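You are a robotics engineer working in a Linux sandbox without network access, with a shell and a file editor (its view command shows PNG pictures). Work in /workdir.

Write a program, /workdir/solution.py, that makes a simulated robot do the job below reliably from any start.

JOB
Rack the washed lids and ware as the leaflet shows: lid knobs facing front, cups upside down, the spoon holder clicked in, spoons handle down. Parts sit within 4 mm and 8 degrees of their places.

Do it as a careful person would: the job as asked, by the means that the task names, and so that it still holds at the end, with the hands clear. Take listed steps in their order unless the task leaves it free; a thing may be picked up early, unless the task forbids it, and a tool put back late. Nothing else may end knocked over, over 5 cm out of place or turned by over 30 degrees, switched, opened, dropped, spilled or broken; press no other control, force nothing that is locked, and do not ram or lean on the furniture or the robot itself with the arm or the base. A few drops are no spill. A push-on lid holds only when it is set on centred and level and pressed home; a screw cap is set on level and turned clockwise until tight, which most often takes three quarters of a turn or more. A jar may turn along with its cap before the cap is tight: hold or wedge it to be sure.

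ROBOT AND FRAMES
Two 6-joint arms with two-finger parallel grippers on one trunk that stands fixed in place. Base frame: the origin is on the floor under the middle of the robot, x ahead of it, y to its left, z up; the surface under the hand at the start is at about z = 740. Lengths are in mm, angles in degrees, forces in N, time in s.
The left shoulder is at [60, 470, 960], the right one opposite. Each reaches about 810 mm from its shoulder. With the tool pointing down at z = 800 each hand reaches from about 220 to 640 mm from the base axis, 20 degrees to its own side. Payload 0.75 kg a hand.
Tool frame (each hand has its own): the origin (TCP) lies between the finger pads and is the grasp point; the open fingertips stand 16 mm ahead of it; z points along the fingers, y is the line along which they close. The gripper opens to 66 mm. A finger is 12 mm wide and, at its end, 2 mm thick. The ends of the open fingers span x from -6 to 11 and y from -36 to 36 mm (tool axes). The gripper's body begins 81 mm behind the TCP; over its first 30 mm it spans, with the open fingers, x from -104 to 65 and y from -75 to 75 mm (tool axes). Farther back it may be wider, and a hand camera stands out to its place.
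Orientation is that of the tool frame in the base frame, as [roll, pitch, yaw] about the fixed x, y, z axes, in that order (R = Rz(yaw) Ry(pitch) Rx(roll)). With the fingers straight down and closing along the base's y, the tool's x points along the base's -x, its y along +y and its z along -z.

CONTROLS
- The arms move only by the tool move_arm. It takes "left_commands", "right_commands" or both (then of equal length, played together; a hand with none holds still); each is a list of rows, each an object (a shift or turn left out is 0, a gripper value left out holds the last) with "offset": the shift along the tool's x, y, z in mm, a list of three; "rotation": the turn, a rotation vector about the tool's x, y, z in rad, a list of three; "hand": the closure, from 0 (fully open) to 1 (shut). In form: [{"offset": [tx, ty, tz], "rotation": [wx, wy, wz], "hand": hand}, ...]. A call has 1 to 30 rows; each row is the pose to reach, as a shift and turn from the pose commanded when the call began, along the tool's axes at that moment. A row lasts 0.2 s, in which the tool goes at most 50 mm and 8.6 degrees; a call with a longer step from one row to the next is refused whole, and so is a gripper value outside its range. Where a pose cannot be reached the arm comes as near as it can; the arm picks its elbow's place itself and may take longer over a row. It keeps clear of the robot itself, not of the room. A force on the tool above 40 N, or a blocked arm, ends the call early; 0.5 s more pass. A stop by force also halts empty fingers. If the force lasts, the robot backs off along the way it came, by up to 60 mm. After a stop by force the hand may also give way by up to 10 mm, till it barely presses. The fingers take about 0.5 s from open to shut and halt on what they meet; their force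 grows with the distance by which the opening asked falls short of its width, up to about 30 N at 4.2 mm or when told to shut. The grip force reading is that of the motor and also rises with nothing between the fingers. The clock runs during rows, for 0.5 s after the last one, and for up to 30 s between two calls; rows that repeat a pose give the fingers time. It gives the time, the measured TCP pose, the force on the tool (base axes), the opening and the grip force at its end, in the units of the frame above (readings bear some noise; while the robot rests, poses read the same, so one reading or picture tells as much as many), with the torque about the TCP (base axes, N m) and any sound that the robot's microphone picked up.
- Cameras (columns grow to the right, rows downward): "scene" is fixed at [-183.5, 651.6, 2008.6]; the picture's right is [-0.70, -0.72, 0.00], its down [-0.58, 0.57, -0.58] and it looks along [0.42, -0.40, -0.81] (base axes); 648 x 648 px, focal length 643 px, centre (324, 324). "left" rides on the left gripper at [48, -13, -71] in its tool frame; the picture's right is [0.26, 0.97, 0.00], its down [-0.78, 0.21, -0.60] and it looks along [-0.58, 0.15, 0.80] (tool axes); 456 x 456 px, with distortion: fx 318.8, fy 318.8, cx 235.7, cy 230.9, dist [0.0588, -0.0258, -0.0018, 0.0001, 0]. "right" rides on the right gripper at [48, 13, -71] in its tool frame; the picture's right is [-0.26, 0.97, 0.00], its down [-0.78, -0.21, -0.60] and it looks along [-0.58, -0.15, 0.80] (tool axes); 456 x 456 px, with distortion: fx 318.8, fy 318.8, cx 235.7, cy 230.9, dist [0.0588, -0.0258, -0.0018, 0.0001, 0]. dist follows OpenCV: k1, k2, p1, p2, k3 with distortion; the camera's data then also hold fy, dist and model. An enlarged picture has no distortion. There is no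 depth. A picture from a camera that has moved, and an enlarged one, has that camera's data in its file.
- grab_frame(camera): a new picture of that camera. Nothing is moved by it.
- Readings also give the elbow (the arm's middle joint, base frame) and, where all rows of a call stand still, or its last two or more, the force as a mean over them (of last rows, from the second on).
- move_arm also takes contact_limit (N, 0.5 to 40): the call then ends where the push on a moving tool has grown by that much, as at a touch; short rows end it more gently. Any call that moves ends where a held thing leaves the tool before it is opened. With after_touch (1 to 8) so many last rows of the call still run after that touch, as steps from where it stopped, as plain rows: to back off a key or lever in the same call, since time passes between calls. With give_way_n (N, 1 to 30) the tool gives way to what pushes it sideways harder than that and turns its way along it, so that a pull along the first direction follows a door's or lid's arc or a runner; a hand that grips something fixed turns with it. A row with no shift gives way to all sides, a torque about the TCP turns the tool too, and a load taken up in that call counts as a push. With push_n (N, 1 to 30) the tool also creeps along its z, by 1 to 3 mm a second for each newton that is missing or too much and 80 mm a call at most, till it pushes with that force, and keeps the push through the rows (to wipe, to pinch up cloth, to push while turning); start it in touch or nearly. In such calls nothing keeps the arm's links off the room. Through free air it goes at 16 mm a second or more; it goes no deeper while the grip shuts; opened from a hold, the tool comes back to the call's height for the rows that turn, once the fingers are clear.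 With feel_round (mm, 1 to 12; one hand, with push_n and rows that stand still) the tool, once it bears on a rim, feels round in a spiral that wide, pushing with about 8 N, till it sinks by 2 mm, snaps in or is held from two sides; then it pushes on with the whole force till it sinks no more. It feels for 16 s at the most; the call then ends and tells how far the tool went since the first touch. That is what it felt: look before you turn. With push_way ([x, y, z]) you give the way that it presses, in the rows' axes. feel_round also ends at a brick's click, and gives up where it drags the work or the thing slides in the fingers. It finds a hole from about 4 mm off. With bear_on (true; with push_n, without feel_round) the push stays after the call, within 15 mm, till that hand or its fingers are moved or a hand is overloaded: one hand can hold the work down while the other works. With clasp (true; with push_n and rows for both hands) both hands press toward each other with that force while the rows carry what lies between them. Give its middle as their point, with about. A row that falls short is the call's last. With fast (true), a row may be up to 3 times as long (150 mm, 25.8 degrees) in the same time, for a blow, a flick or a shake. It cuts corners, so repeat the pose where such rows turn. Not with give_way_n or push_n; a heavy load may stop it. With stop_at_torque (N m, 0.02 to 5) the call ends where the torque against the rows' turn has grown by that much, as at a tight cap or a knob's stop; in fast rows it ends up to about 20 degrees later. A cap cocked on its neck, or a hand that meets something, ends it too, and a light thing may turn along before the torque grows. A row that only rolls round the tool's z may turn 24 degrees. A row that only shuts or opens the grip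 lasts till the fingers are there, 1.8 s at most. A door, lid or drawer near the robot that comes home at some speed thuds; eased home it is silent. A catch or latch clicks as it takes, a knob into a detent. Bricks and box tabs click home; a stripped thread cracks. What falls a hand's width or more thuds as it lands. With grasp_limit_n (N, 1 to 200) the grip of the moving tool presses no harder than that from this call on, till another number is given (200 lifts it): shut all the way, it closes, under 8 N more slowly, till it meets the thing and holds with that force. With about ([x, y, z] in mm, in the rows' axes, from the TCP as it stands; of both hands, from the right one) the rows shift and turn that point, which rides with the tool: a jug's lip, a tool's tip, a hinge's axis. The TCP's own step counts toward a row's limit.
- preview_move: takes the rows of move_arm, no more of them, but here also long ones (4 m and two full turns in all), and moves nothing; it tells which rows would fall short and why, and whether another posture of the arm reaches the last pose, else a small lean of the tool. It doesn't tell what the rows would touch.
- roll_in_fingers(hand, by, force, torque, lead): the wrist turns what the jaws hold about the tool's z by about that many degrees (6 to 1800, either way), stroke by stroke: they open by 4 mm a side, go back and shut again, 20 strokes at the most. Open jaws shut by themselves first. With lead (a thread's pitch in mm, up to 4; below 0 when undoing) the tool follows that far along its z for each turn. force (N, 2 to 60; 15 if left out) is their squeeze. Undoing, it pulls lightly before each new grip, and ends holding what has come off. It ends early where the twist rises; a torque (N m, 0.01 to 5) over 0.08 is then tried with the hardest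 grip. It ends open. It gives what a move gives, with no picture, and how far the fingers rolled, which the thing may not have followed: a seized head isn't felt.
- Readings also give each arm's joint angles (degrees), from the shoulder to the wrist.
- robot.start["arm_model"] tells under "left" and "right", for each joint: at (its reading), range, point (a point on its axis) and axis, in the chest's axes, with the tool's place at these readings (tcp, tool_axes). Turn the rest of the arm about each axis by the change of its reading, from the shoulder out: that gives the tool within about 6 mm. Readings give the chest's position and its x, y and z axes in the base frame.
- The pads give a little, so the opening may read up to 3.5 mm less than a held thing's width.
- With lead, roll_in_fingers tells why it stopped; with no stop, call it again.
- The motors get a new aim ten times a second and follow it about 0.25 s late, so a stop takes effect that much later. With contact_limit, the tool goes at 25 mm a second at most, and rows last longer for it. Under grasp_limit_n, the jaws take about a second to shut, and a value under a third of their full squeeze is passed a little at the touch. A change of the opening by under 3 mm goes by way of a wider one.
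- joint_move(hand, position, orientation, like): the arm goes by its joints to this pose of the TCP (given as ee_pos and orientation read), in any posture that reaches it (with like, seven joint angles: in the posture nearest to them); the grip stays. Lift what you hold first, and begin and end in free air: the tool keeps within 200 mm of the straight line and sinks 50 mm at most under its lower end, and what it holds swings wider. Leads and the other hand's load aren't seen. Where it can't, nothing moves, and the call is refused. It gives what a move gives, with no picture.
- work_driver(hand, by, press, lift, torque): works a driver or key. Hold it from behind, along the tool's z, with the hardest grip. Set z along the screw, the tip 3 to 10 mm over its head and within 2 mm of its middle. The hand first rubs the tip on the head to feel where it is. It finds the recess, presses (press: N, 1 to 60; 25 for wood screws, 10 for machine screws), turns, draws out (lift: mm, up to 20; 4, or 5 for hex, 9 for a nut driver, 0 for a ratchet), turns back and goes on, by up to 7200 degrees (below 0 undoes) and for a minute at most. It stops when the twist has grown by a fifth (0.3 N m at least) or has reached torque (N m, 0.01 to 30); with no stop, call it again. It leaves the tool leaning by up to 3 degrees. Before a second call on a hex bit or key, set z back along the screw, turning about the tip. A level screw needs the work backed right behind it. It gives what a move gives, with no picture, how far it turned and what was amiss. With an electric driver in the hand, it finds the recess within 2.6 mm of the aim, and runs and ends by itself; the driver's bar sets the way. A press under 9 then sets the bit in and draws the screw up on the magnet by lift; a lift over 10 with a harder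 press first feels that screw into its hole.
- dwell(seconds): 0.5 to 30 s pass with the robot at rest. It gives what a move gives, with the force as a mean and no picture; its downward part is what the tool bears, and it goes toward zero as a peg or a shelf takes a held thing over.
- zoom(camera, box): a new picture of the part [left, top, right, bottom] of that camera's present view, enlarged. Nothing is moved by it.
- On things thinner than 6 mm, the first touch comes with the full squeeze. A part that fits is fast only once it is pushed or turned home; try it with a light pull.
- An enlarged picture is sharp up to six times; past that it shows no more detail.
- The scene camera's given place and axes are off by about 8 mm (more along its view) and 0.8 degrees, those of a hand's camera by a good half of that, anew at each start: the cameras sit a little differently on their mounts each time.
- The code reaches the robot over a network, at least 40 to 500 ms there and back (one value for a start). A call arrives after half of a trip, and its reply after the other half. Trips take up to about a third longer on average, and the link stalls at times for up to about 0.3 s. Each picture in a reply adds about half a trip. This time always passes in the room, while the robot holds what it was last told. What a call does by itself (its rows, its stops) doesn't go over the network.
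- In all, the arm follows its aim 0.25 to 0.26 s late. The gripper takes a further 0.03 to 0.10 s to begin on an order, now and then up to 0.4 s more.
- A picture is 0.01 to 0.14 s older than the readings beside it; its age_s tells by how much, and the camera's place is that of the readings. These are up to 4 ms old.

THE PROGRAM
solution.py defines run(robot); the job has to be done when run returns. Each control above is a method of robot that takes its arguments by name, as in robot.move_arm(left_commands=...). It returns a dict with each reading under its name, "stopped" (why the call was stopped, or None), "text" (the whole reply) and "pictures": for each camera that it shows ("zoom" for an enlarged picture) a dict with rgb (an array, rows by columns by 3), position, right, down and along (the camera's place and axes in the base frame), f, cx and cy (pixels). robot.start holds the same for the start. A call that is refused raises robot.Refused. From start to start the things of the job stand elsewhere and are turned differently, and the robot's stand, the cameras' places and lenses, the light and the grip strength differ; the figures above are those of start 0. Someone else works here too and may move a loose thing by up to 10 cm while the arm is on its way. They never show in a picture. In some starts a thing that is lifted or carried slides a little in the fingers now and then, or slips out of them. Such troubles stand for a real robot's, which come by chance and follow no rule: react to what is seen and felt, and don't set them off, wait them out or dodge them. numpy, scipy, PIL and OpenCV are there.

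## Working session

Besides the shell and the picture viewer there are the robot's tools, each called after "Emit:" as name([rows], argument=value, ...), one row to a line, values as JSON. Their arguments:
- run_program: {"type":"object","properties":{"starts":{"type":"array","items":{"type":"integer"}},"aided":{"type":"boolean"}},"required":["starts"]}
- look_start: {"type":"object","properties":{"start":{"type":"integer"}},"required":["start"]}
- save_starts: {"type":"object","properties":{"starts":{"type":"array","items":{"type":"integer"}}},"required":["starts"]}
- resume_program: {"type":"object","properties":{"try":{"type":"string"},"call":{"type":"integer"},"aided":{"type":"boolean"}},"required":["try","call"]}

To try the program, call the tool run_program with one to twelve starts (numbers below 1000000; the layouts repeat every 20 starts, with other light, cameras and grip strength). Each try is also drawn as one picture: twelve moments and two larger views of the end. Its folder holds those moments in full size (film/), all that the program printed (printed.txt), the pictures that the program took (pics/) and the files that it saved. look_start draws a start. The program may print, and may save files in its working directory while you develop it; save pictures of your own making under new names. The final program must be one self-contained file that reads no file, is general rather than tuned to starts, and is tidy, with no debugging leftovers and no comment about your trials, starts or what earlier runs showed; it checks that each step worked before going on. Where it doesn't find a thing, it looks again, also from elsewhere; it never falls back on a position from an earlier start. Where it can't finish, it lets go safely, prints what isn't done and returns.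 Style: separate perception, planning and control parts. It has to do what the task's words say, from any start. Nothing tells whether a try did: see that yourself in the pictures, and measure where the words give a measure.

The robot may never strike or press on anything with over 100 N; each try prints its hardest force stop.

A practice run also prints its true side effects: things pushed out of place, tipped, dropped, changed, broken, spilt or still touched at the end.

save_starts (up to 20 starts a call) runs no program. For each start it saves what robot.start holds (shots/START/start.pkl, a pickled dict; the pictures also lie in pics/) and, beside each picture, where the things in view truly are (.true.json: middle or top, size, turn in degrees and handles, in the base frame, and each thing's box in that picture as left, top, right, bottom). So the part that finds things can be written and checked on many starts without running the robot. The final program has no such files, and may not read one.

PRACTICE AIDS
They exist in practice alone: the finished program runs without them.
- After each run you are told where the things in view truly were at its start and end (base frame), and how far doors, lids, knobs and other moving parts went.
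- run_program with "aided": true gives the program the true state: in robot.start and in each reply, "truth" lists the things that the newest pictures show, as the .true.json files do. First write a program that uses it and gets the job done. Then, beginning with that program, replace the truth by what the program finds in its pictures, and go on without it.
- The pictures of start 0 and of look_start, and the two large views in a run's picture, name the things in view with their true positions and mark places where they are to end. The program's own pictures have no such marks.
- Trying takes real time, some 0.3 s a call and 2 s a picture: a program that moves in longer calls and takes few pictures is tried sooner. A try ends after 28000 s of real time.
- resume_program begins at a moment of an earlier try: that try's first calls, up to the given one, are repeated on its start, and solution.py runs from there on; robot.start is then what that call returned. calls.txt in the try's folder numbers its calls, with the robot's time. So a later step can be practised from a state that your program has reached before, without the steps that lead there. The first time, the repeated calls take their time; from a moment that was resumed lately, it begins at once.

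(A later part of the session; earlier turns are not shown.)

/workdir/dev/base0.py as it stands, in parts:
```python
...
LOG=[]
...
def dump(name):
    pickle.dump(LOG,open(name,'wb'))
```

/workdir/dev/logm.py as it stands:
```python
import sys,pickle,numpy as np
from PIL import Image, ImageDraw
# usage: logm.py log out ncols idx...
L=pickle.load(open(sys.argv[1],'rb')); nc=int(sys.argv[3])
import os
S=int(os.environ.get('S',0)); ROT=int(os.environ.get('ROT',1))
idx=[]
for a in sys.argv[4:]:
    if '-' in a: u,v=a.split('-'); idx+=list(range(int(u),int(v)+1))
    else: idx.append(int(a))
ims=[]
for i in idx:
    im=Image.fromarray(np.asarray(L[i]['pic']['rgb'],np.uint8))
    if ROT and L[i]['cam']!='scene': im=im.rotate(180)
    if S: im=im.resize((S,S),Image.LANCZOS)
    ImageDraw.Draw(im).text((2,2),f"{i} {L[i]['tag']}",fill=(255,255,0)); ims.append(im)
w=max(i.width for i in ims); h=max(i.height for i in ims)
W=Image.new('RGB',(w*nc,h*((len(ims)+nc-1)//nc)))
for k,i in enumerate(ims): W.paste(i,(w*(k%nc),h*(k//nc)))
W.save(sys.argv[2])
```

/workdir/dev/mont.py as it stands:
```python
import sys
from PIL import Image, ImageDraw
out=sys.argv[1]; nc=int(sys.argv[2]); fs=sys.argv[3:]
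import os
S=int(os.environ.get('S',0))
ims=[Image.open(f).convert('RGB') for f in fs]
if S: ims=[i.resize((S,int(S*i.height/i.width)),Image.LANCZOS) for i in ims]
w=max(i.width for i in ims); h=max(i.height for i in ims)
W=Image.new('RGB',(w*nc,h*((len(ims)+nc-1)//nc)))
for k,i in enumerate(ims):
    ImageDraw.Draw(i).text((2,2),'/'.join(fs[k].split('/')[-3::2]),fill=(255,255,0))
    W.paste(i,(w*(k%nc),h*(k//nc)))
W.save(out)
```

View /tmp/a.png

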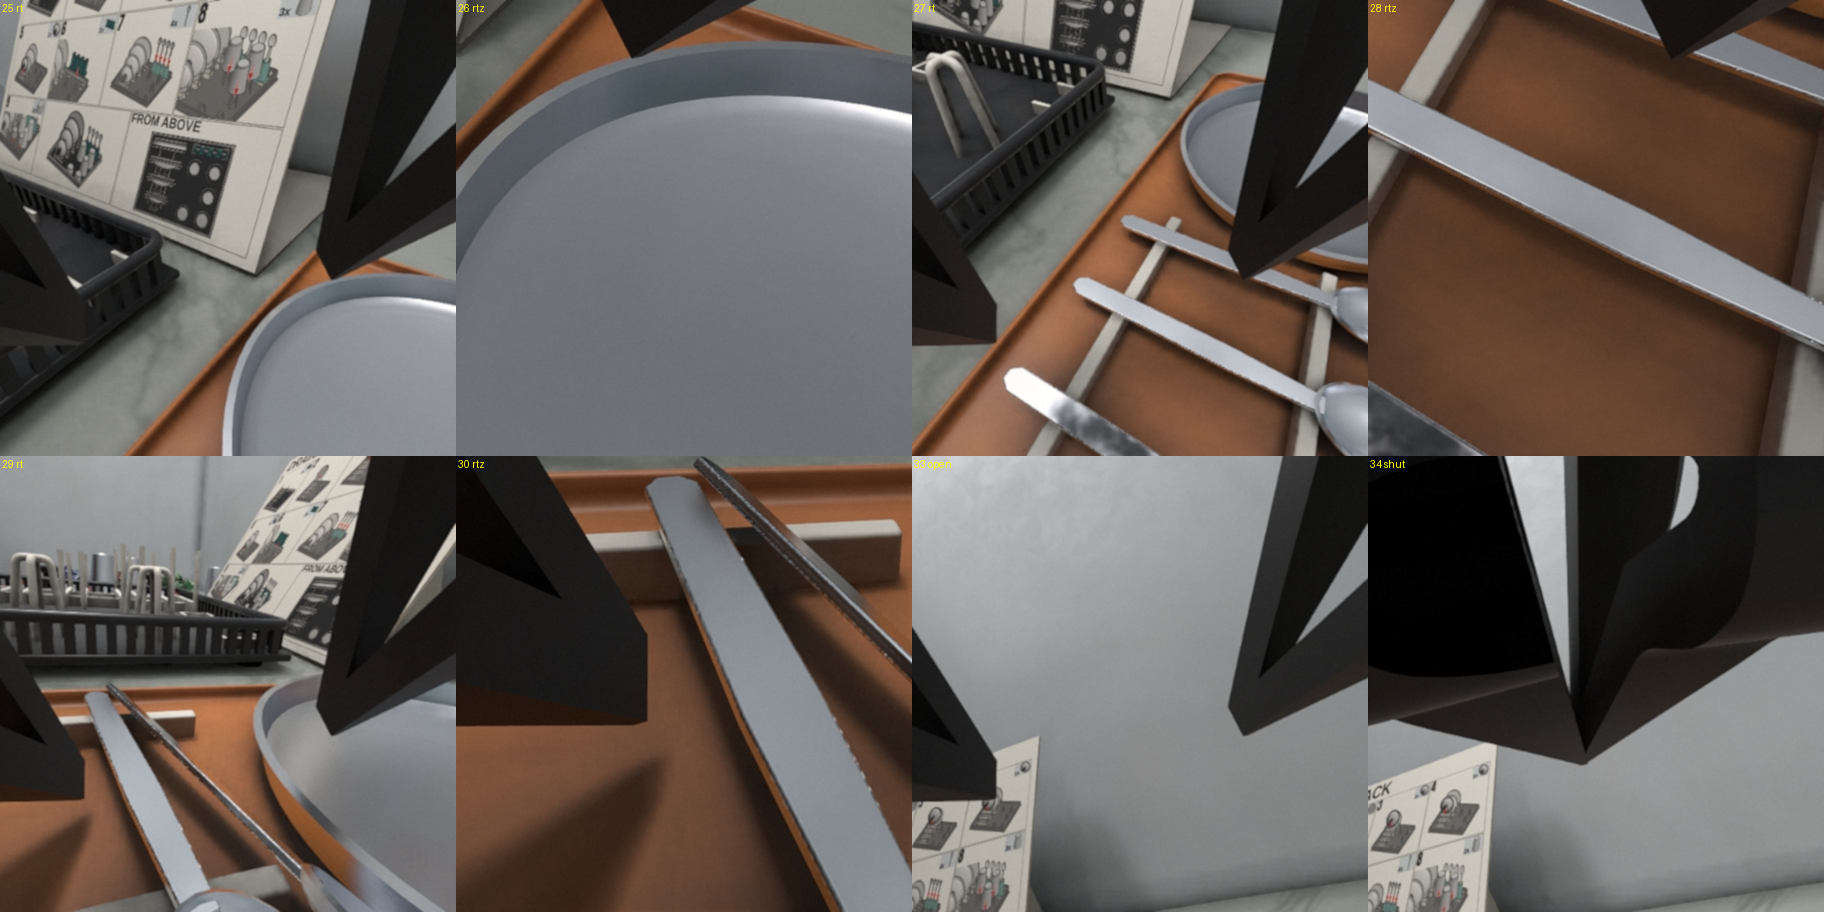

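View /tmp/b.png

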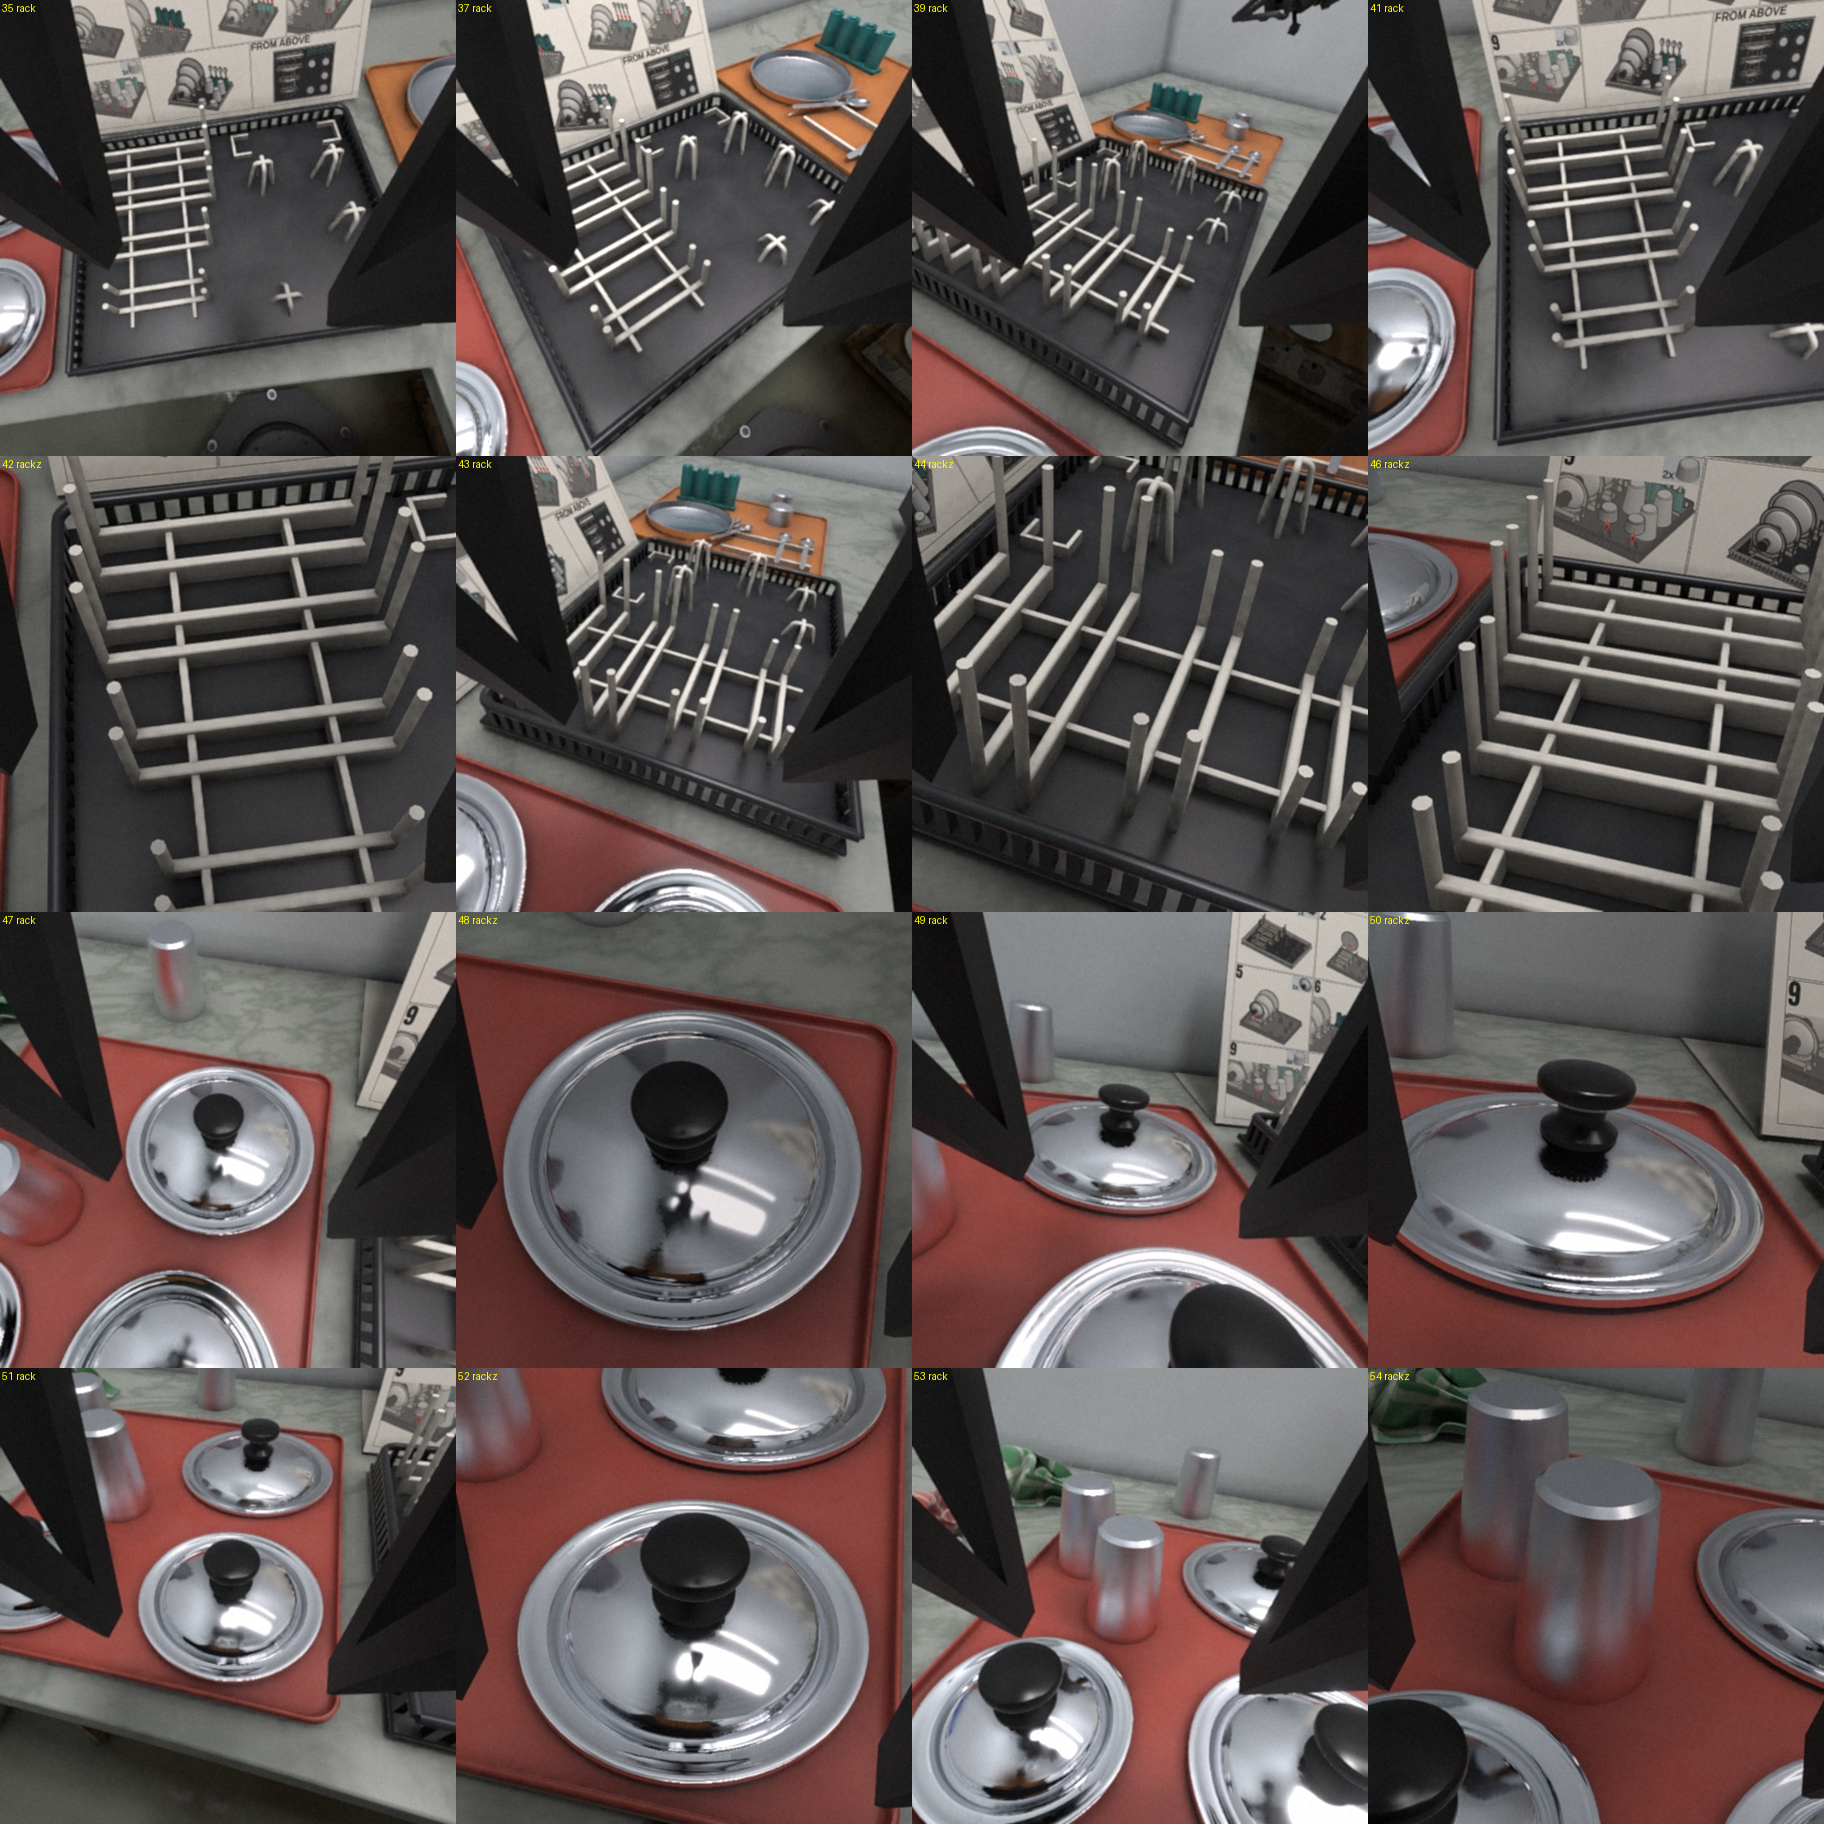

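```bash
cd /workdir
python3 - <<'E'
import pickle,numpy as np
from scipy.spatial.transform import Rotation as Rot
np.set_printoptions(precision=2,suppress=True,linewidth=200)
for s in range(12):
    d=pickle.load(open(f'/workdir/shots/{s}/start.pkl','rb'))
    o=[]
    for side in('left','right'):
        p=d['pictures'][side]; R=Rot.from_euler('xyz',d[side+'_orientation'],degrees=True).as_matrix()
        o+=[R.T@(p['position']-d[side+'_ee_pos']),R.T@p['along'],R.T@p['right'],p['f'],p['cx'],p['cy'],p['rgb'].shape[0]]
    print(s,*o, p['dist'], d['pictures']['scene']['rgb'].shape)
E
```

```text
0 [ 48.57 -11.73 -70.71] [-0.58  0.15  0.8 ] [0.26 0.97 0.  ] 318.8 235.7 230.9 456 [ 48.87  12.71 -70.44] [-0.58 -0.15  0.8 ] [-0.26  0.97  0.  ] 318.8 235.7 230.9 456 [ 0.06 -0.03 -0.    0.    0.  ] (648, 648, 3)
1 [ 47.45 -12.96 -71.04] [-0.58  0.15  0.8 ] [ 0.25  0.97 -0.  ] 318.8 235.7 230.9 456 [ 47.32  13.02 -70.67] [-0.58 -0.15  0.8 ] [-0.26  0.97  0.  ] 318.8 235.7 230.9 456 [ 0.06 -0.03 -0.    0.    0.  ] (648, 648, 3)
2 [ 47.52 -12.62 -70.76] [-0.58  0.15  0.8 ] [ 0.26  0.97 -0.  ] 318.8 235.7 230.9 456 [ 47.54  13.06 -70.48] [-0.58 -0.15  0.8 ] [-0.26  0.97 -0.  ] 318.8 235.7 230.9 456 [ 0.06 -0.03 -0.    0.    0.  ] (648, 648, 3)
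3 [ 48.97 -13.5  -70.95] [-0.58  0.16  0.8 ] [ 0.26  0.97 -0.  ] 318.8 235.7 230.9 456 [ 48.22  12.14 -70.53] [-0.58 -0.15  0.8 ] [-0.26  0.97 -0.  ] 318.8 235.7 230.9 456 [ 0.06 -0.03 -0.    0.    0.  ] (648, 648, 3)
4 [ 47.44 -12.44 -70.76] [-0.58  0.15  0.8 ] [0.26 0.97 0.  ] 318.8 235.7 230.9 456 [ 47.67  13.06 -70.99] [-0.58 -0.15  0.8 ] [-0.26  0.97  0.  ] 318.8 235.7 230.9 456 [ 0.06 -0.03 -0.    0.    0.  ] (648, 648, 3)
5 [ 47.45 -12.48 -71.21] [-0.58  0.15  0.8 ] [ 0.25  0.97 -0.  ] 318.8 235.7 230.9 456 [ 46.76  12.92 -69.06] [-0.58 -0.15  0.8 ] [-0.26  0.97 -0.  ] 318.8 235.7 230.9 456 [ 0.06 -0.03 -0.    0.    0.  ] (648, 648, 3)
6 [ 48.7  -12.7  -70.95] [-0.58  0.15  0.8 ] [0.26 0.97 0.  ] 318.8 235.7 230.9 456 [ 48.29  12.31 -70.55] [-0.58 -0.15  0.8 ] [-0.26  0.97 -0.  ] 318.8 235.7 230.9 456 [ 0.06 -0.03 -0.    0.    0.  ] (648, 648, 3)
7 [ 47.87 -12.   -70.74] [-0.58  0.15  0.8 ] [ 0.26  0.97 -0.  ] 318.8 235.7 230.9 456 [ 48.34  13.31 -70.53] [-0.58 -0.15  0.8 ] [-0.26  0.97 -0.  ] 318.8 235.7 230.9 456 [ 0.06 -0.03 -0.    0.    0.  ] (648, 648, 3)
8 [ 47.8  -12.   -70.86] [-0.58  0.15  0.8 ] [ 0.26  0.97 -0.  ] 318.8 235.7 230.9 456 [ 48.37  13.   -70.64] [-0.58 -0.15  0.8 ] [-0.25  0.97 -0.  ] 318.8 235.7 230.9 456 [ 0.06 -0.03 -0.    0.    0.  ] (648, 648, 3)
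9 [ 47.24 -11.84 -70.76] [-0.58  0.15  0.8 ] [ 0.26  0.97 -0.  ] 318.8 235.7 230.9 456 [ 48.14  13.59 -70.55] [-0.58 -0.15  0.8 ] [-0.26  0.97 -0.  ] 318.8 235.7 230.9 456 [ 0.06 -0.03 -0.    0.    0.  ] (648, 648, 3)
10 [ 47.72 -12.04 -70.53] [-0.57  0.15  0.8 ] [ 0.26  0.97 -0.  ] 318.8 235.7 230.9 456 [ 48.24  13.29 -70.65] [-0.58 -0.15  0.8 ] [-0.26  0.97  0.  ] 318.8 235.7 230.9 456 [ 0.06 -0.03 -0.    0.    0.  ] (648, 648, 3)
11 [ 47.77 -13.62 -70.93] [-0.58  0.15  0.8 ] [ 0.26  0.97 -0.  ] 318.8 235.7 230.9 456 [ 47.65  12.46 -70.47] [-0.58 -0.15  0.8 ] [-0.26  0.97  0.  ] 318.8 235.7 230.9 456 [ 0.06 -0.03 -0.    0.    0.  ] (648, 648, 3)
```

```bash
cd /workdir; cat > dev/vlib.py <<'E'
import numpy as np, cv2, pickle, json
from scipy.spatial.transform import Rotation as Rot
from scipy.optimize import least_squares
from PIL import Image
np.set_printoptions(precision=2,suppress=True,linewidth=200)
def Rz(a): return Rot.from_euler('z',a,degrees=True).as_matrix()
def HT(R=None,p=(0,0,0)):
    T=np.eye(4); T[:3,3]=p
    if R is not None: T[:3,:3]=R
    return T
def expT(x): return HT(Rot.from_rotvec(x[3:]).as_matrix(),x[:3])
def logT(T): return np.r_[T[:3,3],Rot.from_matrix(T[:3,:3]).as_rotvec()]
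def app(T,P): return P@T[:3,:3].T+T[:3,3]
inv=np.linalg.inv
class View:
    def __init__(s,pic):
        s.rgb=np.asarray(pic['rgb'],np.uint8); s.f=pic['f']; s.c=np.array([pic['cx'],pic['cy']])-.5
        s.dist=pic.get('dist'); M=np.c_[pic['right'],pic['down'],pic['along']]
        U,_,V=np.linalg.svd(M); s.T0=HT(U@V,pic['position']); s.T=s.T0.copy()
        s.gray=cv2.GaussianBlur(cv2.cvtColor(s.rgb,cv2.COLOR_RGB2GRAY).astype(np.float32),(0,0),.7); s.n=s.rgb.shape[0]
    def pc(s,Q):
        z=np.maximum(Q[...,2],1e-3); x=Q[...,0]/z; y=Q[...,1]/z
        if s.dist is not None:
            k1,k2,p1,p2,k3=s.dist; r=np.minimum(x*x+y*y,1.6); g=1+k1*r+k2*r*r
            x,y=x*g+2*p1*x*y+p2*(r+2*x*x),y*g+p1*(r+2*y*y)+2*p2*x*y
        return np.stack([x,y],-1)*s.f+s.c
    def proj(s,P,T=None): return s.pc(app(inv(s.T if T is None else T),P))
    def ray(s,u):
        u=np.atleast_2d(np.array(u,float)); x=(u-s.c)/s.f
        for _ in range(8): x=x-(s.pc(np.c_[x,np.ones(len(x))])-u)/s.f
        d=np.c_[x,np.ones(len(x))]@s.T[:3,:3].T
        return d/np.linalg.norm(d,axis=1,keepdims=True)
    def hit(s,u,z):
        d=s.ray(u); o=s.T[:3,3]; return o+d*((z-o[2])/d[:,2])[:,None]
def loadpic(path):
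    d=json.load(open(path+'.json')); d['rgb']=np.array(Image.open(path+'.png').convert('RGB')); return d
def ray_boxes(o,P,boxes,eps=1.0):
    d=P-o; L=np.linalg.norm(d,axis=1); d=d/L[:,None]; d=np.where(abs(d)<1e-9,1e-9,d)
    a=(boxes[None,:,0]-o)/d[:,None]; b=(boxes[None,:,1]-o)/d[:,None]
    t0=np.minimum(a,b).max(2); t1=np.maximum(a,b).min(2)
    return ((t0<t1)&(t0<L[:,None]-eps)&(t1>0)).any(1)
def ray_caps(o,P,caps,eps=1.0):
    d=P-o; L=np.linalg.norm(d,axis=1); d=d/L[:,None]
    A=caps[:,:3]-o; e=caps[:,3:6]-caps[:,:3]; r=caps[:,6]
    de=d@e.T; dA=d@A.T; ee=(e*e).sum(1); Ae=(A*e).sum(1)
    t=np.clip((dA*de-Ae)/np.maximum(ee-de*de,1e-6),0,1); s=dA+t*de
    d2=(A*A).sum(1)+2*t*Ae+t*t*ee-s*s
    return ((d2<(r*.97)**2)&(s<L[:,None]-eps)&(s>0)).any(1)
def search(img,u,n,rng,pol):
    """strongest intensity step along the normals; pol=+1: brighter behind (inside), 0 any"""
    k=np.arange(-rng-1,rng+1.01,.5,dtype=np.float32)
    X=(u[:,None,:]+k[None,:,None]*n[:,None,:]).astype(np.float32)
    pr=cv2.remap(img,X[...,0],X[...,1],cv2.INTER_LINEAR,borderMode=cv2.BORDER_REPLICATE)
    g=(pr[:,:-2]-pr[:,2:]); g=np.where(pol[:,None]==0,abs(g),g*pol[:,None]); k=k[1:-1]
    pk=(g[:,1:-1]>=g[:,:-2])&(g[:,1:-1]>g[:,2:])
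    sc=np.where(pk,g[:,1:-1]*np.exp(-.5*(k[1:-1]/(rng*.7))**2),0)
    j=sc.argmax(1)+1; i=np.arange(len(u)); a,b,c=g[i,j-1],g[i,j],g[i,j+1]
    off=k[j]+.25*(a-c)/np.minimum(a-2*b+c,-1e-6)
    return off,np.where(sc.max(1)>0,b,0)
def overlay(v,pts,scale=2,cols=None,rot=False):
    im=cv2.resize(v.rgb,None,fx=scale,fy=scale,interpolation=cv2.INTER_CUBIC)
    for i,u in enumerate(pts):
        if abs(u).max()<5000: cv2.circle(im,tuple(np.round(((u+.5)*scale-.5)*16).astype(int)),12,(255,0,0) if cols is None else tuple(int(c) for c in cols[i]),-1,cv2.LINE_AA,4)
    return im[::-1,::-1].copy() if rot else im
def tile(ims,nc,out):
    h=max(i.shape[0] for i in ims); w=max(i.shape[1] for i in ims)
    W=np.zeros((h*((len(ims)+nc-1)//nc),w*nc,3),np.uint8)
    for k,i in enumerate(ims): W[h*(k//nc):h*(k//nc)+i.shape[0],w*(k%nc):w*(k%nc)+i.shape[1]]=i
    Image.fromarray(W).save(out)
E
cat > dev/rk0.py <<'E'
from vlib import *
v=View(loadpic('/workdir/runs/003_start0/pics/005_zoom'))
Tr=HT(Rz(1),[464,62,740])
# outer corners of base plate / rim
def uvw(u,z): return app(inv(Tr),v.hit(u,740+z))
print('base corners',uvw([(33,388),(298,631),(629,330)],3))
print('rim corners',uvw([(37,362),(296,606),(623,303),(367,120)],33))
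R=[(210,215),(237,232),(265,265),(284,280),(312,330),(332,347),(361,398),(381,415)]
L=[(60,327),(85,348),(122,380),(138,392),(190,430),(210,445),(263,483),(283,498)]
for i,h in enumerate([93,93,90,90,70,70,55,55]): print(h,uvw([R[i],L[i]],h).ravel())
print(uvw([(334,240),(408,181),(479,234)],75),uvw([(545,308),(472,371)],35))
print(uvw([(245,238),(271,263),(289,247),(262,229),(367,146),(394,168),(377,181),(350,158)],17))
E
cd dev; python3 rk0.py
```

```text
base corners [[ 162.04  177.5     3.  ]
 [-146.83  177.99    3.  ]
 [-142.04 -206.65    3.  ]]
rim corners [[ 160.33  169.3    33.  ]
 [-142.83  174.96   33.  ]
 [-132.68 -204.91   33.  ]
 [ 156.45 -200.03   33.  ]]
93 [135.07   0.37  93.   134.58 156.82  93.  ]
93 [106.87  -2.97  93.   105.78 156.13  93.  ]
90 [ 68.6    2.71  90.    65.13 154.56  90.  ]
90 [ 47.19   2.46  90.    48.31 153.27  90.  ]
70 [  7.63  10.98  70.     6.02 140.89  70.  ]
70 [-15.11  11.42  70.   -14.57 139.32  70.  ]
55 [-57.69  22.24  55.   -59.84 128.35  55.  ]
55 [-79.68  22.56  55.   -79.9  126.82  55.  ]
[[  56.7   -61.73   75.  ]
 [  57.78 -148.64   75.  ]
 [ -22.01 -148.76   75.  ]] [[ -91.88 -155.07   35.  ]
 [ -92.33  -67.64   35.  ]]
[[ 145.38  -42.33   17.  ]
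 [ 110.29  -39.34   17.  ]
 [ 111.95  -61.85   17.  ]
 [ 142.3   -59.21   17.  ]
 [ 145.11 -188.62   17.  ]
 [ 110.51 -187.13   17.  ]
 [ 110.58 -166.13   17.  ]
 [ 145.82 -168.25   17.  ]]
```

```bash
cd /workdir/dev; cat > rk1.py <<'E'
from vlib import *
PAR=dict(vc=90.,hf=6.,tb=5.,rp=3.2,dr=36.,tr=4.,hr=20.,r0=-105.,r1=130.,
 ptx=48.,ptx2=-31.,pty=-50.,pty2=-137.,psx=-101.,psy=-55.,psy2=-142.,
 th=72.,tf=18.,ts=13.,tk=8.,sh=32.,sf=18.,ss=14.,sk=8.,rw=2.7,
 hx=119.,hy=-102.,ha=74.,hb=18.,hw=3.,hh=15.,hl=22.,rimx=146.,rimy=186.,rimz=31.,rimr=3.)
for i,(u,w,h,b) in enumerate(zip([126,97,58,38,-3,-24,-68,-89],[78,78,76,76,65,65,53,53],[93,93,90,90,70,70,55,55],[28]*8)):
    PAR[f'u{i}']=float(u)
    if i%2==0: PAR[f'w{i//2}']=float(w); PAR[f'h{i//2}']=float(h); PAR[f'b{i//2}']=float(b)
def build(p):
    B=[];C=[];tops=[]
    for i in range(8):
        u,w,h,b=p[f'u{i}'],p[f'w{i//2}'],p[f'h{i//2}'],p[f'b{i//2}']
        B.append([[u-p['tb']/2,p['vc']-w,p['hf']],[u+p['tb']/2,p['vc']+w,b]])
        for s in(-1,1): C.append([u,p['vc']+s*w,p['hf'],u,p['vc']+s*w,h-2,p['rp'],12]); tops.append([u,p['vc']+s*w,h,p['rp']])
    for s in(-1,1): B.append([[p['r0'],p['vc']+s*p['dr']-p['tr']/2,p['hf']],[p['r1'],p['vc']+s*p['dr']+p['tr']/2,p['hr']]])
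    for s in(-1,1):
        y0,y1=sorted([p['hy']+s*p['ha'],p['hy']+s*(p['ha']+p['hw'])])
        B.append([[p['hx']-p['hb']-p['hw'],y0,p['hf']],[p['hx']+p['hb']+p['hw'],y1,p['hh']]])
        y0,y1=sorted([p['hy']+s*(p['ha']+p['hw']),p['hy']+s*(p['ha']-p['hl'])])
        for t in(-1,1):
            x0,x1=sorted([p['hx']+t*p['hb'],p['hx']+t*(p['hb']+p['hw'])]); B.append([[x0,y0,p['hf']],[x1,y1,p['hh']]])
    for (x,y,k) in [(p['ptx'],p['pty'],'t'),(p['ptx'],p['pty2'],'t'),(p['ptx2'],p['pty2'],'t'),(p['psx'],p['psy'],'s'),(p['psx'],p['psy2'],'s')]:
        h,f,s,kk=p[k+'h'],p[k+'f'],p[k+'s'],p[k+'k']
        for dx,dy in((1,0),(0,1),(-1,0),(0,-1)):
            C.append([x+dx*f,y+dy*f,p['hf'],x+dx*s,y+dy*s,h-kk,p['rw'],10 if k=='t' else 4])
        for dx,dy in((1,0),(0,1)): C.append([x-dx*7,y-dy*7,h,x+dx*7,y+dy*7,h,p['rw'],4])
    return np.array(B),np.array(C),np.array(tops)
NB=[24]*8+[36]*2+[8,5,5]*2
def edges(p,o):
    B,C,tops=build(p); P=[];N=[];T=[]
    for b,n in zip(B,NB):
        ax=int(np.argmax(b[1,:2]-b[0,:2])); t=(np.arange(n)+.5)/n
        for s in(0,1):
            q=np.tile(b[1],(n,1)); q[:,ax]=b[0,ax]+t*(b[1,ax]-b[0,ax]); q[:,1-ax]=b[s,1-ax]
            P.append(q); N.append(np.tile(np.eye(3)[1-ax]*(2*s-1),(n,1))); T.append(np.tile(np.eye(3)[ax],(n,1)))
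        if n!=24:
          for s in(0,1):
            q=b[1].copy(); q[ax]=b[s,ax]; q[1-ax]=b[:,1-ax].mean(); P.append([q]); N.append([np.eye(3)[ax]*(2*s-1)]); T.append([np.eye(3)[1-ax]])
    for c in C:
        n=int(c[7]); t=(np.arange(n)+.5)/n*.9+.1; q=c[:3]+t[:,None]*(c[3:6]-c[:3]); e=c[3:6]-c[:3]; e=e/np.linalg.norm(e)
        m=np.cross(e,q-o); m/=np.linalg.norm(m,axis=1,keepdims=True)
        for s in(-1,1): P.append(q+s*m*c[6]); N.append(s*m); T.append(np.tile(e,(n,1)))
    a=np.arange(8)*np.pi/4; m=np.c_[np.cos(a),np.sin(a),0*a]
    for t in tops: P.append(t[:3]+m*t[3]); N.append(m); T.append(np.c_[-m[:,1],m[:,0],m[:,2]])
    return np.vstack(P),np.vstack(N),np.vstack(T),B,C
def visible(v,p):
    o=v.T[:3,3]; P,N,T,B,C=edges(p,o)
    Q=P+N*.4+[0,0,.2]
    ok=~ray_boxes(o,Q,B,0)&~ray_caps(o,Q,C,2)
    u=v.proj(P); t=v.proj(P+T*.1)-u; n=np.c_[t[:,1],-t[:,0]]; ln=np.linalg.norm(n,axis=1); n/=ln[:,None]+1e-9
    n*=np.sign(((v.proj(P+N*.1)-u)*n).sum(1))[:,None]
    ok&=(u>3).all(1)&(u<v.n-4).all(1)&(app(inv(v.T),P)[:,2]>30)
    return P,u,n,ok
def coarse(v,p):
    P,u,n,ok=visible(v,p); g=np.log(v.gray+20); gx=cv2.Sobel(g,cv2.CV_32F,1,0); gy=cv2.Sobel(g,cv2.CV_32F,0,1)
    sg=v.f/318.8; gx=cv2.GaussianBlur(gx,(0,0),1.*sg); gy=cv2.GaussianBlur(gy,(0,0),1.*sg)
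    best=(-1e9,); m=int(45*sg); T0=v.T.copy()
    for roll in np.arange(-4,4.1,2):
      for dz in(-8,0,8):
        T=T0@expT([0,0,dz,0,0,np.radians(roll)]); uu=np.round(v.proj(P[ok],T)).astype(int).clip(0,v.n-1); sc=0
        for k,G in enumerate((gx,gy)):
            K=np.zeros_like(g); np.add.at(K,(uu[:,1],uu[:,0]),-n[ok,k]); sc=sc+cv2.matchTemplate(cv2.copyMakeBorder(G,m,m,m,m,cv2.BORDER_CONSTANT,0),K,cv2.TM_CCORR)
        j,i=np.unravel_index(sc.argmax(),sc.shape)
        if sc[j,i]>best[0]: best=(sc[j,i],T@expT([0,0,0,(j-m)/v.f,-(i-m)/v.f,0]))
    v.T=best[1]
def match(v,p,rng):
    P,u,n,ok=visible(v,p); i=np.where(ok)[0]
    off,g=search(v.gray,u[i],n[i],rng,np.ones(len(i))); k=g>5
    return i[k],u[i[k]]+n[i[k]]*off[k,None],n[i[k]]
def fitpose(v,p,rngs):
    for rng in rngs:
        i,q,n=match(v,p,rng); P=edges(p,v.T[:3,3])[0][i]; T=v.T
        f=lambda x:np.r_[((v.proj(P,T@expT(x))-q)*n).sum(1),x[:3]/5,x[3:]*50]
        r=least_squares(f,np.zeros(6),loss='cauchy',f_scale=max(.5,rng/4),x_scale=[1,1,1,.003,.003,.003],max_nfev=8); v.T=T@expT(r.x)
    return len(i),np.median(abs(r.fun))
def ba(V,p,keys,rng):
    M=[match(v,p,rng) for v in V]; x0=np.array([p[k] for k in keys]); nk=len(keys)
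    for it in range(3):
        H=np.zeros((nk+6*len(V),)*2); g=np.zeros(len(H)); rs=[]
        for a,(v,(i,q,n)) in enumerate(zip(V,M)):
            o=v.T[:3,3]; P=edges(p,o)[0][i]; res=lambda P,T:((v.proj(P,T)-q)*n).sum(1); r=res(P,v.T)
            J=[(res(edges({**p,k:p[k]+.01},o)[0][i],v.T)-r)/.01 for k in keys]+[(res(P,v.T@expT(np.eye(6)[k]*1e-4))-r)/1e-4 for k in range(6)]
            J=np.array(J).T; w=1/(1+(r/max(.4,rng/5))**2); ix=np.r_[np.arange(nk),nk+6*a+np.arange(6)]
            H[np.ix_(ix,ix)]+=J.T@(J*w[:,None]); g[ix]+=J.T@(w*r); rs.append(np.median(abs(r)))
        H+=np.diag(np.r_[np.ones(nk)*.5,np.tile([.05]*3+[100]*3,len(V))]); dx=-np.linalg.solve(H,g)
        for k,d in zip(keys,dx): p[k]+=d
        for a,v in enumerate(V): v.T=v.T@expT(dx[nk+6*a:nk+6*a+6])
    return np.array(rs)
if __name__=='__main__':
    L=pickle.load(open('/workdir/runs/004_start0/log.pkl','rb')); Tr=HT(Rz(1),[464,62,740]); p=dict(PAR)
    idx=[7,9,11,13,19,35,37,39,41,43,45]; V=[]
    for i in idx:
        v=View(L[i]['pic']); v.T=inv(Tr)@v.T0; v.idx=i; coarse(v,p); print(i,fitpose(v,p,[5,4,3])); V.append(v)
    ims=[]
    for v in V: P,u,n,ok=visible(v,p); ims.append(overlay(v,u[ok],1,rot=True))
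    tile(ims,4,'/tmp/a.png'); pickle.dump((V,p),open('rk1.pkl','wb'))
E
time python3 rk1.py
```

```text
7 (689, np.float64(0.9100701042807031))
9 (565, np.float64(0.945964957533273))
11 (628, np.float64(0.9722415615279798))
13 (110, np.float64(0.9043434569872015))
19 (751, np.float64(1.0786936095185033))
35 (1022, np.float64(0.762854253337858))
37 (1010, np.float64(0.8630961531420589))
39 (1012, np.float64(1.0110334887193255))
41 (911, np.float64(0.633289216268542))
43 (1019, np.float64(1.0477563996406756))
45 (672, np.float64(0.5061328499317077))
real	0m4.467s
user	0m4.208s
sys	0m0.455s
```

View /tmp/a.png

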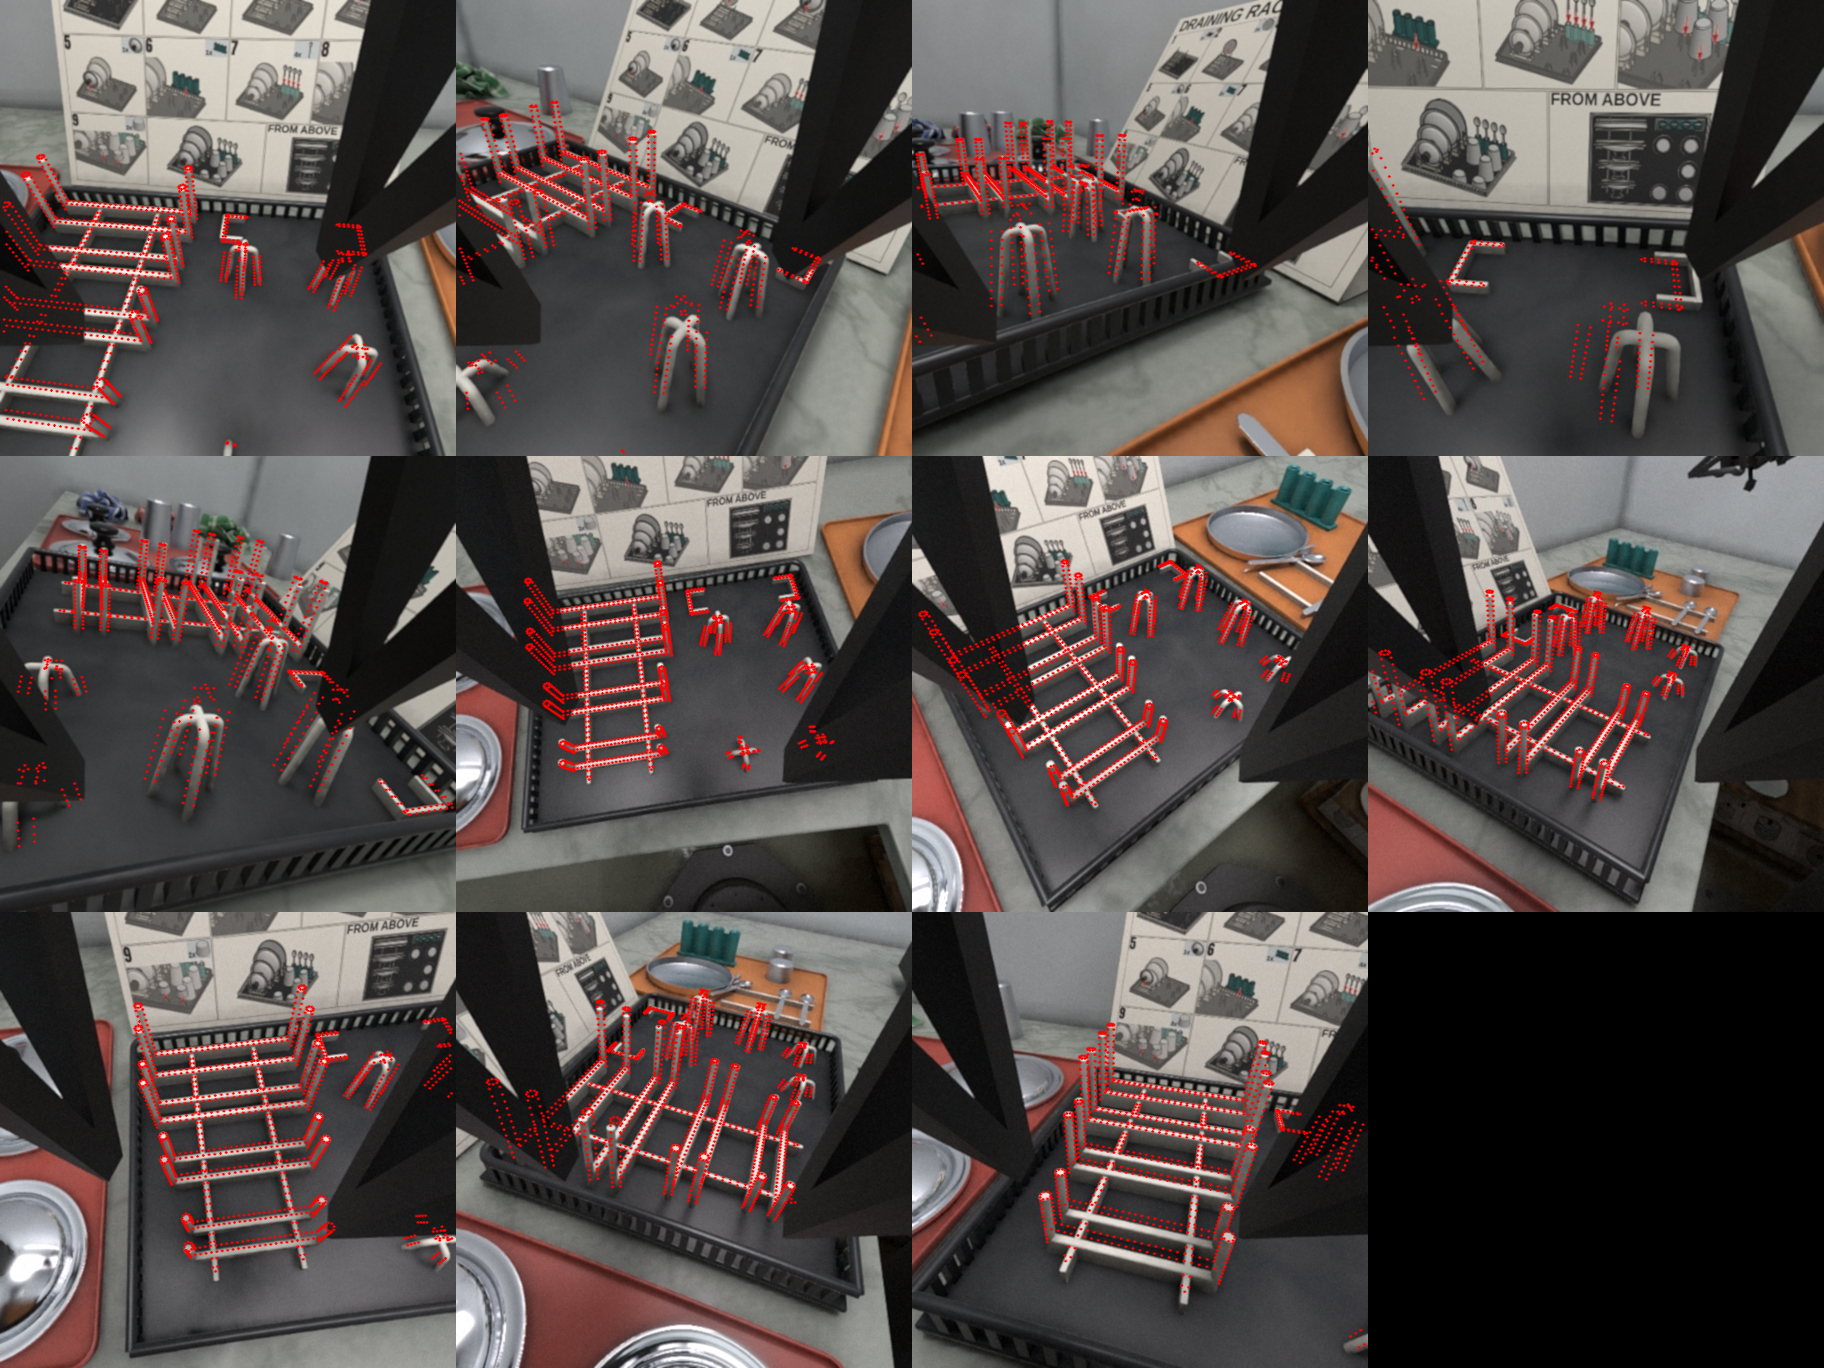

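```bash
cd /workdir/dev; cat > rk2.py <<'E'
from rk1 import *
L=pickle.load(open('/workdir/runs/004_start0/log.pkl','rb')); Tr=HT(Rz(1),[464,62,740])
V,p=pickle.load(open('rk1.pkl','rb'))
p.update(b3=24,b2=26,th=66)
V=[v for v in V if v.idx in(7,35,37,39,41,43,45)]
keys=[k for k in p if k not in('vc','u0','h0','w0','hf','rimx','rimy','rimz','rimr')]
for rng in(5,4,4,3,3,2): print(ba(V,p,keys,rng))
for i in (9,11,19,13,15):
    v=View(L[i]['pic']); v.T=inv(Tr)@v.T0; v.idx=i; coarse(v,p); print(i,fitpose(v,p,[8,6,5,4,3])); V.append(v)
for rng in(4,3,3): print(ba(V,p,keys,rng))
for v in list(V):
    z=View(L[v.idx+1]['pic']); z.T=v.T.copy(); z.idx=v.idx+1
    if z.idx not in(14,16): V.append(z)
for rng in(4,3,3,2,2): print(ba(V,p,keys,rng))
print({k:round(float(x),2) for k,x in p.items()})
ims=[]
for v in V:
    if v.idx in(9,11,13,15,10,12,44,46): P,u,n,ok=visible(v,p); ims.append(overlay(v,u[ok],1,rot=True))
tile(ims,4,'/tmp/a.png'); pickle.dump((V,p),open('rk2.pkl','wb'))
for v in V[:12]:
    T=Tr@v.T; d=logT(T@inv(HT(v.T0[:3,:3],T[:3,3]))) ; print(v.idx,T[:3,3]-v.T0[:3,3],np.degrees(d[3:]),L[v.idx]['state'][L[v.idx]['cam']+'_joint angles'])
E
time python3 rk2.py
```

```text
[0.31 0.21 0.24 0.29 0.21 0.31 0.25]
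[0.19 0.16 0.18 0.23 0.18 0.21 0.19]
[0.19 0.16 0.18 0.23 0.17 0.22 0.2 ]
[0.19 0.16 0.17 0.22 0.17 0.2  0.19]
[0.18 0.15 0.17 0.21 0.18 0.2  0.2 ]
[0.18 0.16 0.17 0.2  0.16 0.19 0.18]
9 (780, np.float64(0.29527471259926635))
11 (768, np.float64(0.39099261257492146))
19 (989, np.float64(0.38399364707794714))
13 (201, np.float64(0.7138618313030621))
15 (468, np.float64(0.4366550544763852))
[0.19 0.17 0.17 0.23 0.18 0.23 0.19 0.29 0.41 0.36 0.49 0.4 ]
[0.19 0.18 0.17 0.22 0.17 0.21 0.19 0.27 0.38 0.33 0.36 0.37]
[0.19 0.18 0.17 0.22 0.17 0.21 0.18 0.26 0.36 0.34 0.33 0.38]
[0.2  0.2  0.19 0.25 0.17 0.24 0.19 0.28 0.4  0.34 0.28 0.41 0.16 0.16 0.17 0.19 0.16 0.19 0.22 0.2  0.3  0.29]
[0.21 0.18 0.18 0.22 0.16 0.24 0.19 0.28 0.35 0.33 0.26 0.38 0.17 0.15 0.15 0.18 0.15 0.17 0.22 0.21 0.3  0.3 ]
[0.19 0.19 0.18 0.23 0.16 0.23 0.19 0.29 0.37 0.33 0.24 0.36 0.16 0.15 0.15 0.17 0.15 0.17 0.23 0.21 0.29 0.28]
[0.19 0.18 0.19 0.21 0.16 0.23 0.18 0.27 0.33 0.31 0.22 0.33 0.15 0.14 0.15 0.16 0.15 0.16 0.22 0.19 0.28 0.28]
[0.19 0.18 0.19 0.21 0.16 0.22 0.18 0.26 0.33 0.31 0.25 0.32 0.15 0.14 0.14 0.15 0.15 0.16 0.22 0.19 0.27 0.28]
{'vc': 90.0, 'hf': 6.0, 'tb': 5.99, 'rp': 3.1, 'dr': 35.46, 'tr': 4.16, 'hr': 25.97, 'r0': -114.21, 'r1': 130.16, 'ptx': 49.97, 'ptx2': -31.09, 'pty': -51.9, 'pty2': -139.07, 'psx': -107.09, 'psy': -52.01, 'psy2': -139.62, 'th': 66.96, 'tf': 17.3, 'ts': 10.91, 'tk': 8.47, 'sh': 34.92, 'sf': 21.1, 'ss': 13.98, 'sk': 8.14, 'rw': 2.49, 'hx': 114.83, 'hy': -98.42, 'ha': 72.16, 'hb': 14.4, 'hw': 3.64, 'hh': 22.15, 'hl': 21.75, 'rimx': 146.0, 'rimy': 186.0, 'rimz': 31.0, 'rimr': 3.0, 'u0': 126.0, 'w0': 78.0, 'h0': 93.0, 'b0': 30.29, 'u1': 95.58, 'u2': 58.64, 'w1': 75.98, 'h1': 90.87, 'b1': 30.07, 'u3': 37.33, 'u4': -7.21, 'w2': 63.83, 'h2': 77.54, 'b2': 28.78,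 'u5': -28.51, 'u6': -73.12, 'w3': 51.65, 'h3': 63.64, 'b3': 26.99, 'u7': -94.42}
7 [ 8.35 -2.65 -2.21] [-0.34  0.2  -0.75] [57.3, 54.6, 0.0, 19.0, -3.1, 101.8, 33.0]
35 [5.23 6.14 8.49] [ 1.05  2.54 -1.16] [54.5, 37.0, 0.0, 37.3, 6.5, 114.7, 36.6]
37 [2.33 4.97 7.07] [ 1.17  2.71 -0.41] [49.5, 5.0, 0.0, 98.7, 0.2, 73.5, -0.5]
39 [0.78 3.42 5.53] [-0.12  2.62 -0.94] [22.2, -5.1, 0.0, 121.7, 18.7, 53.9, -62.6]
41 [3.92 5.54 7.47] [ 0.6   2.83 -0.53] [43.5, 19.5, 0.0, 82.9, 2.4, 83.2, 22.8]
43 [1.79 3.95 4.62] [-0.13  2.73 -0.63] [19.4, 12.6, 0.0, 101.4, 9.5, 63.5, -69.4]
45 [3.99 7.6  4.1 ] [1.76 1.8  0.6 ] [60.2, 15.0, 0.0, 107.0, -21.5, 50.3, 72.7]
9 [ 8.53  0.94 -0.73] [-0.21  0.27 -0.62] [51.4, 23.2, 0.0, 92.4, -9.9, 47.1, 3.8]
11 [5.99 3.67 0.35] [ 0.09  0.6  -0.35] [32.1, 18.0, 0.0, 115.9, 33.9, 19.1, -72.5]
19 [ 4.54  5.56 -0.31] [-0.08  0.52 -0.5 ] [44.3, 22.7, 0.0, 102.8, -1.7, 30.2, -46.8]
13 [10.28 -2.83 -2.32] [-0.27  0.4  -0.65] [44.0, 55.0, 0.0, 39.8, -3.5, 75.7, 21.5]
15 [ 7.42  4.1  -1.54] [-0.15  0.34 -0.56] [32.5, 45.3, 0.0, 65.4, 1.0, 51.8, -51.3]
real	1m27.782s
user	2m24.740s
sys	0m0.341s
```

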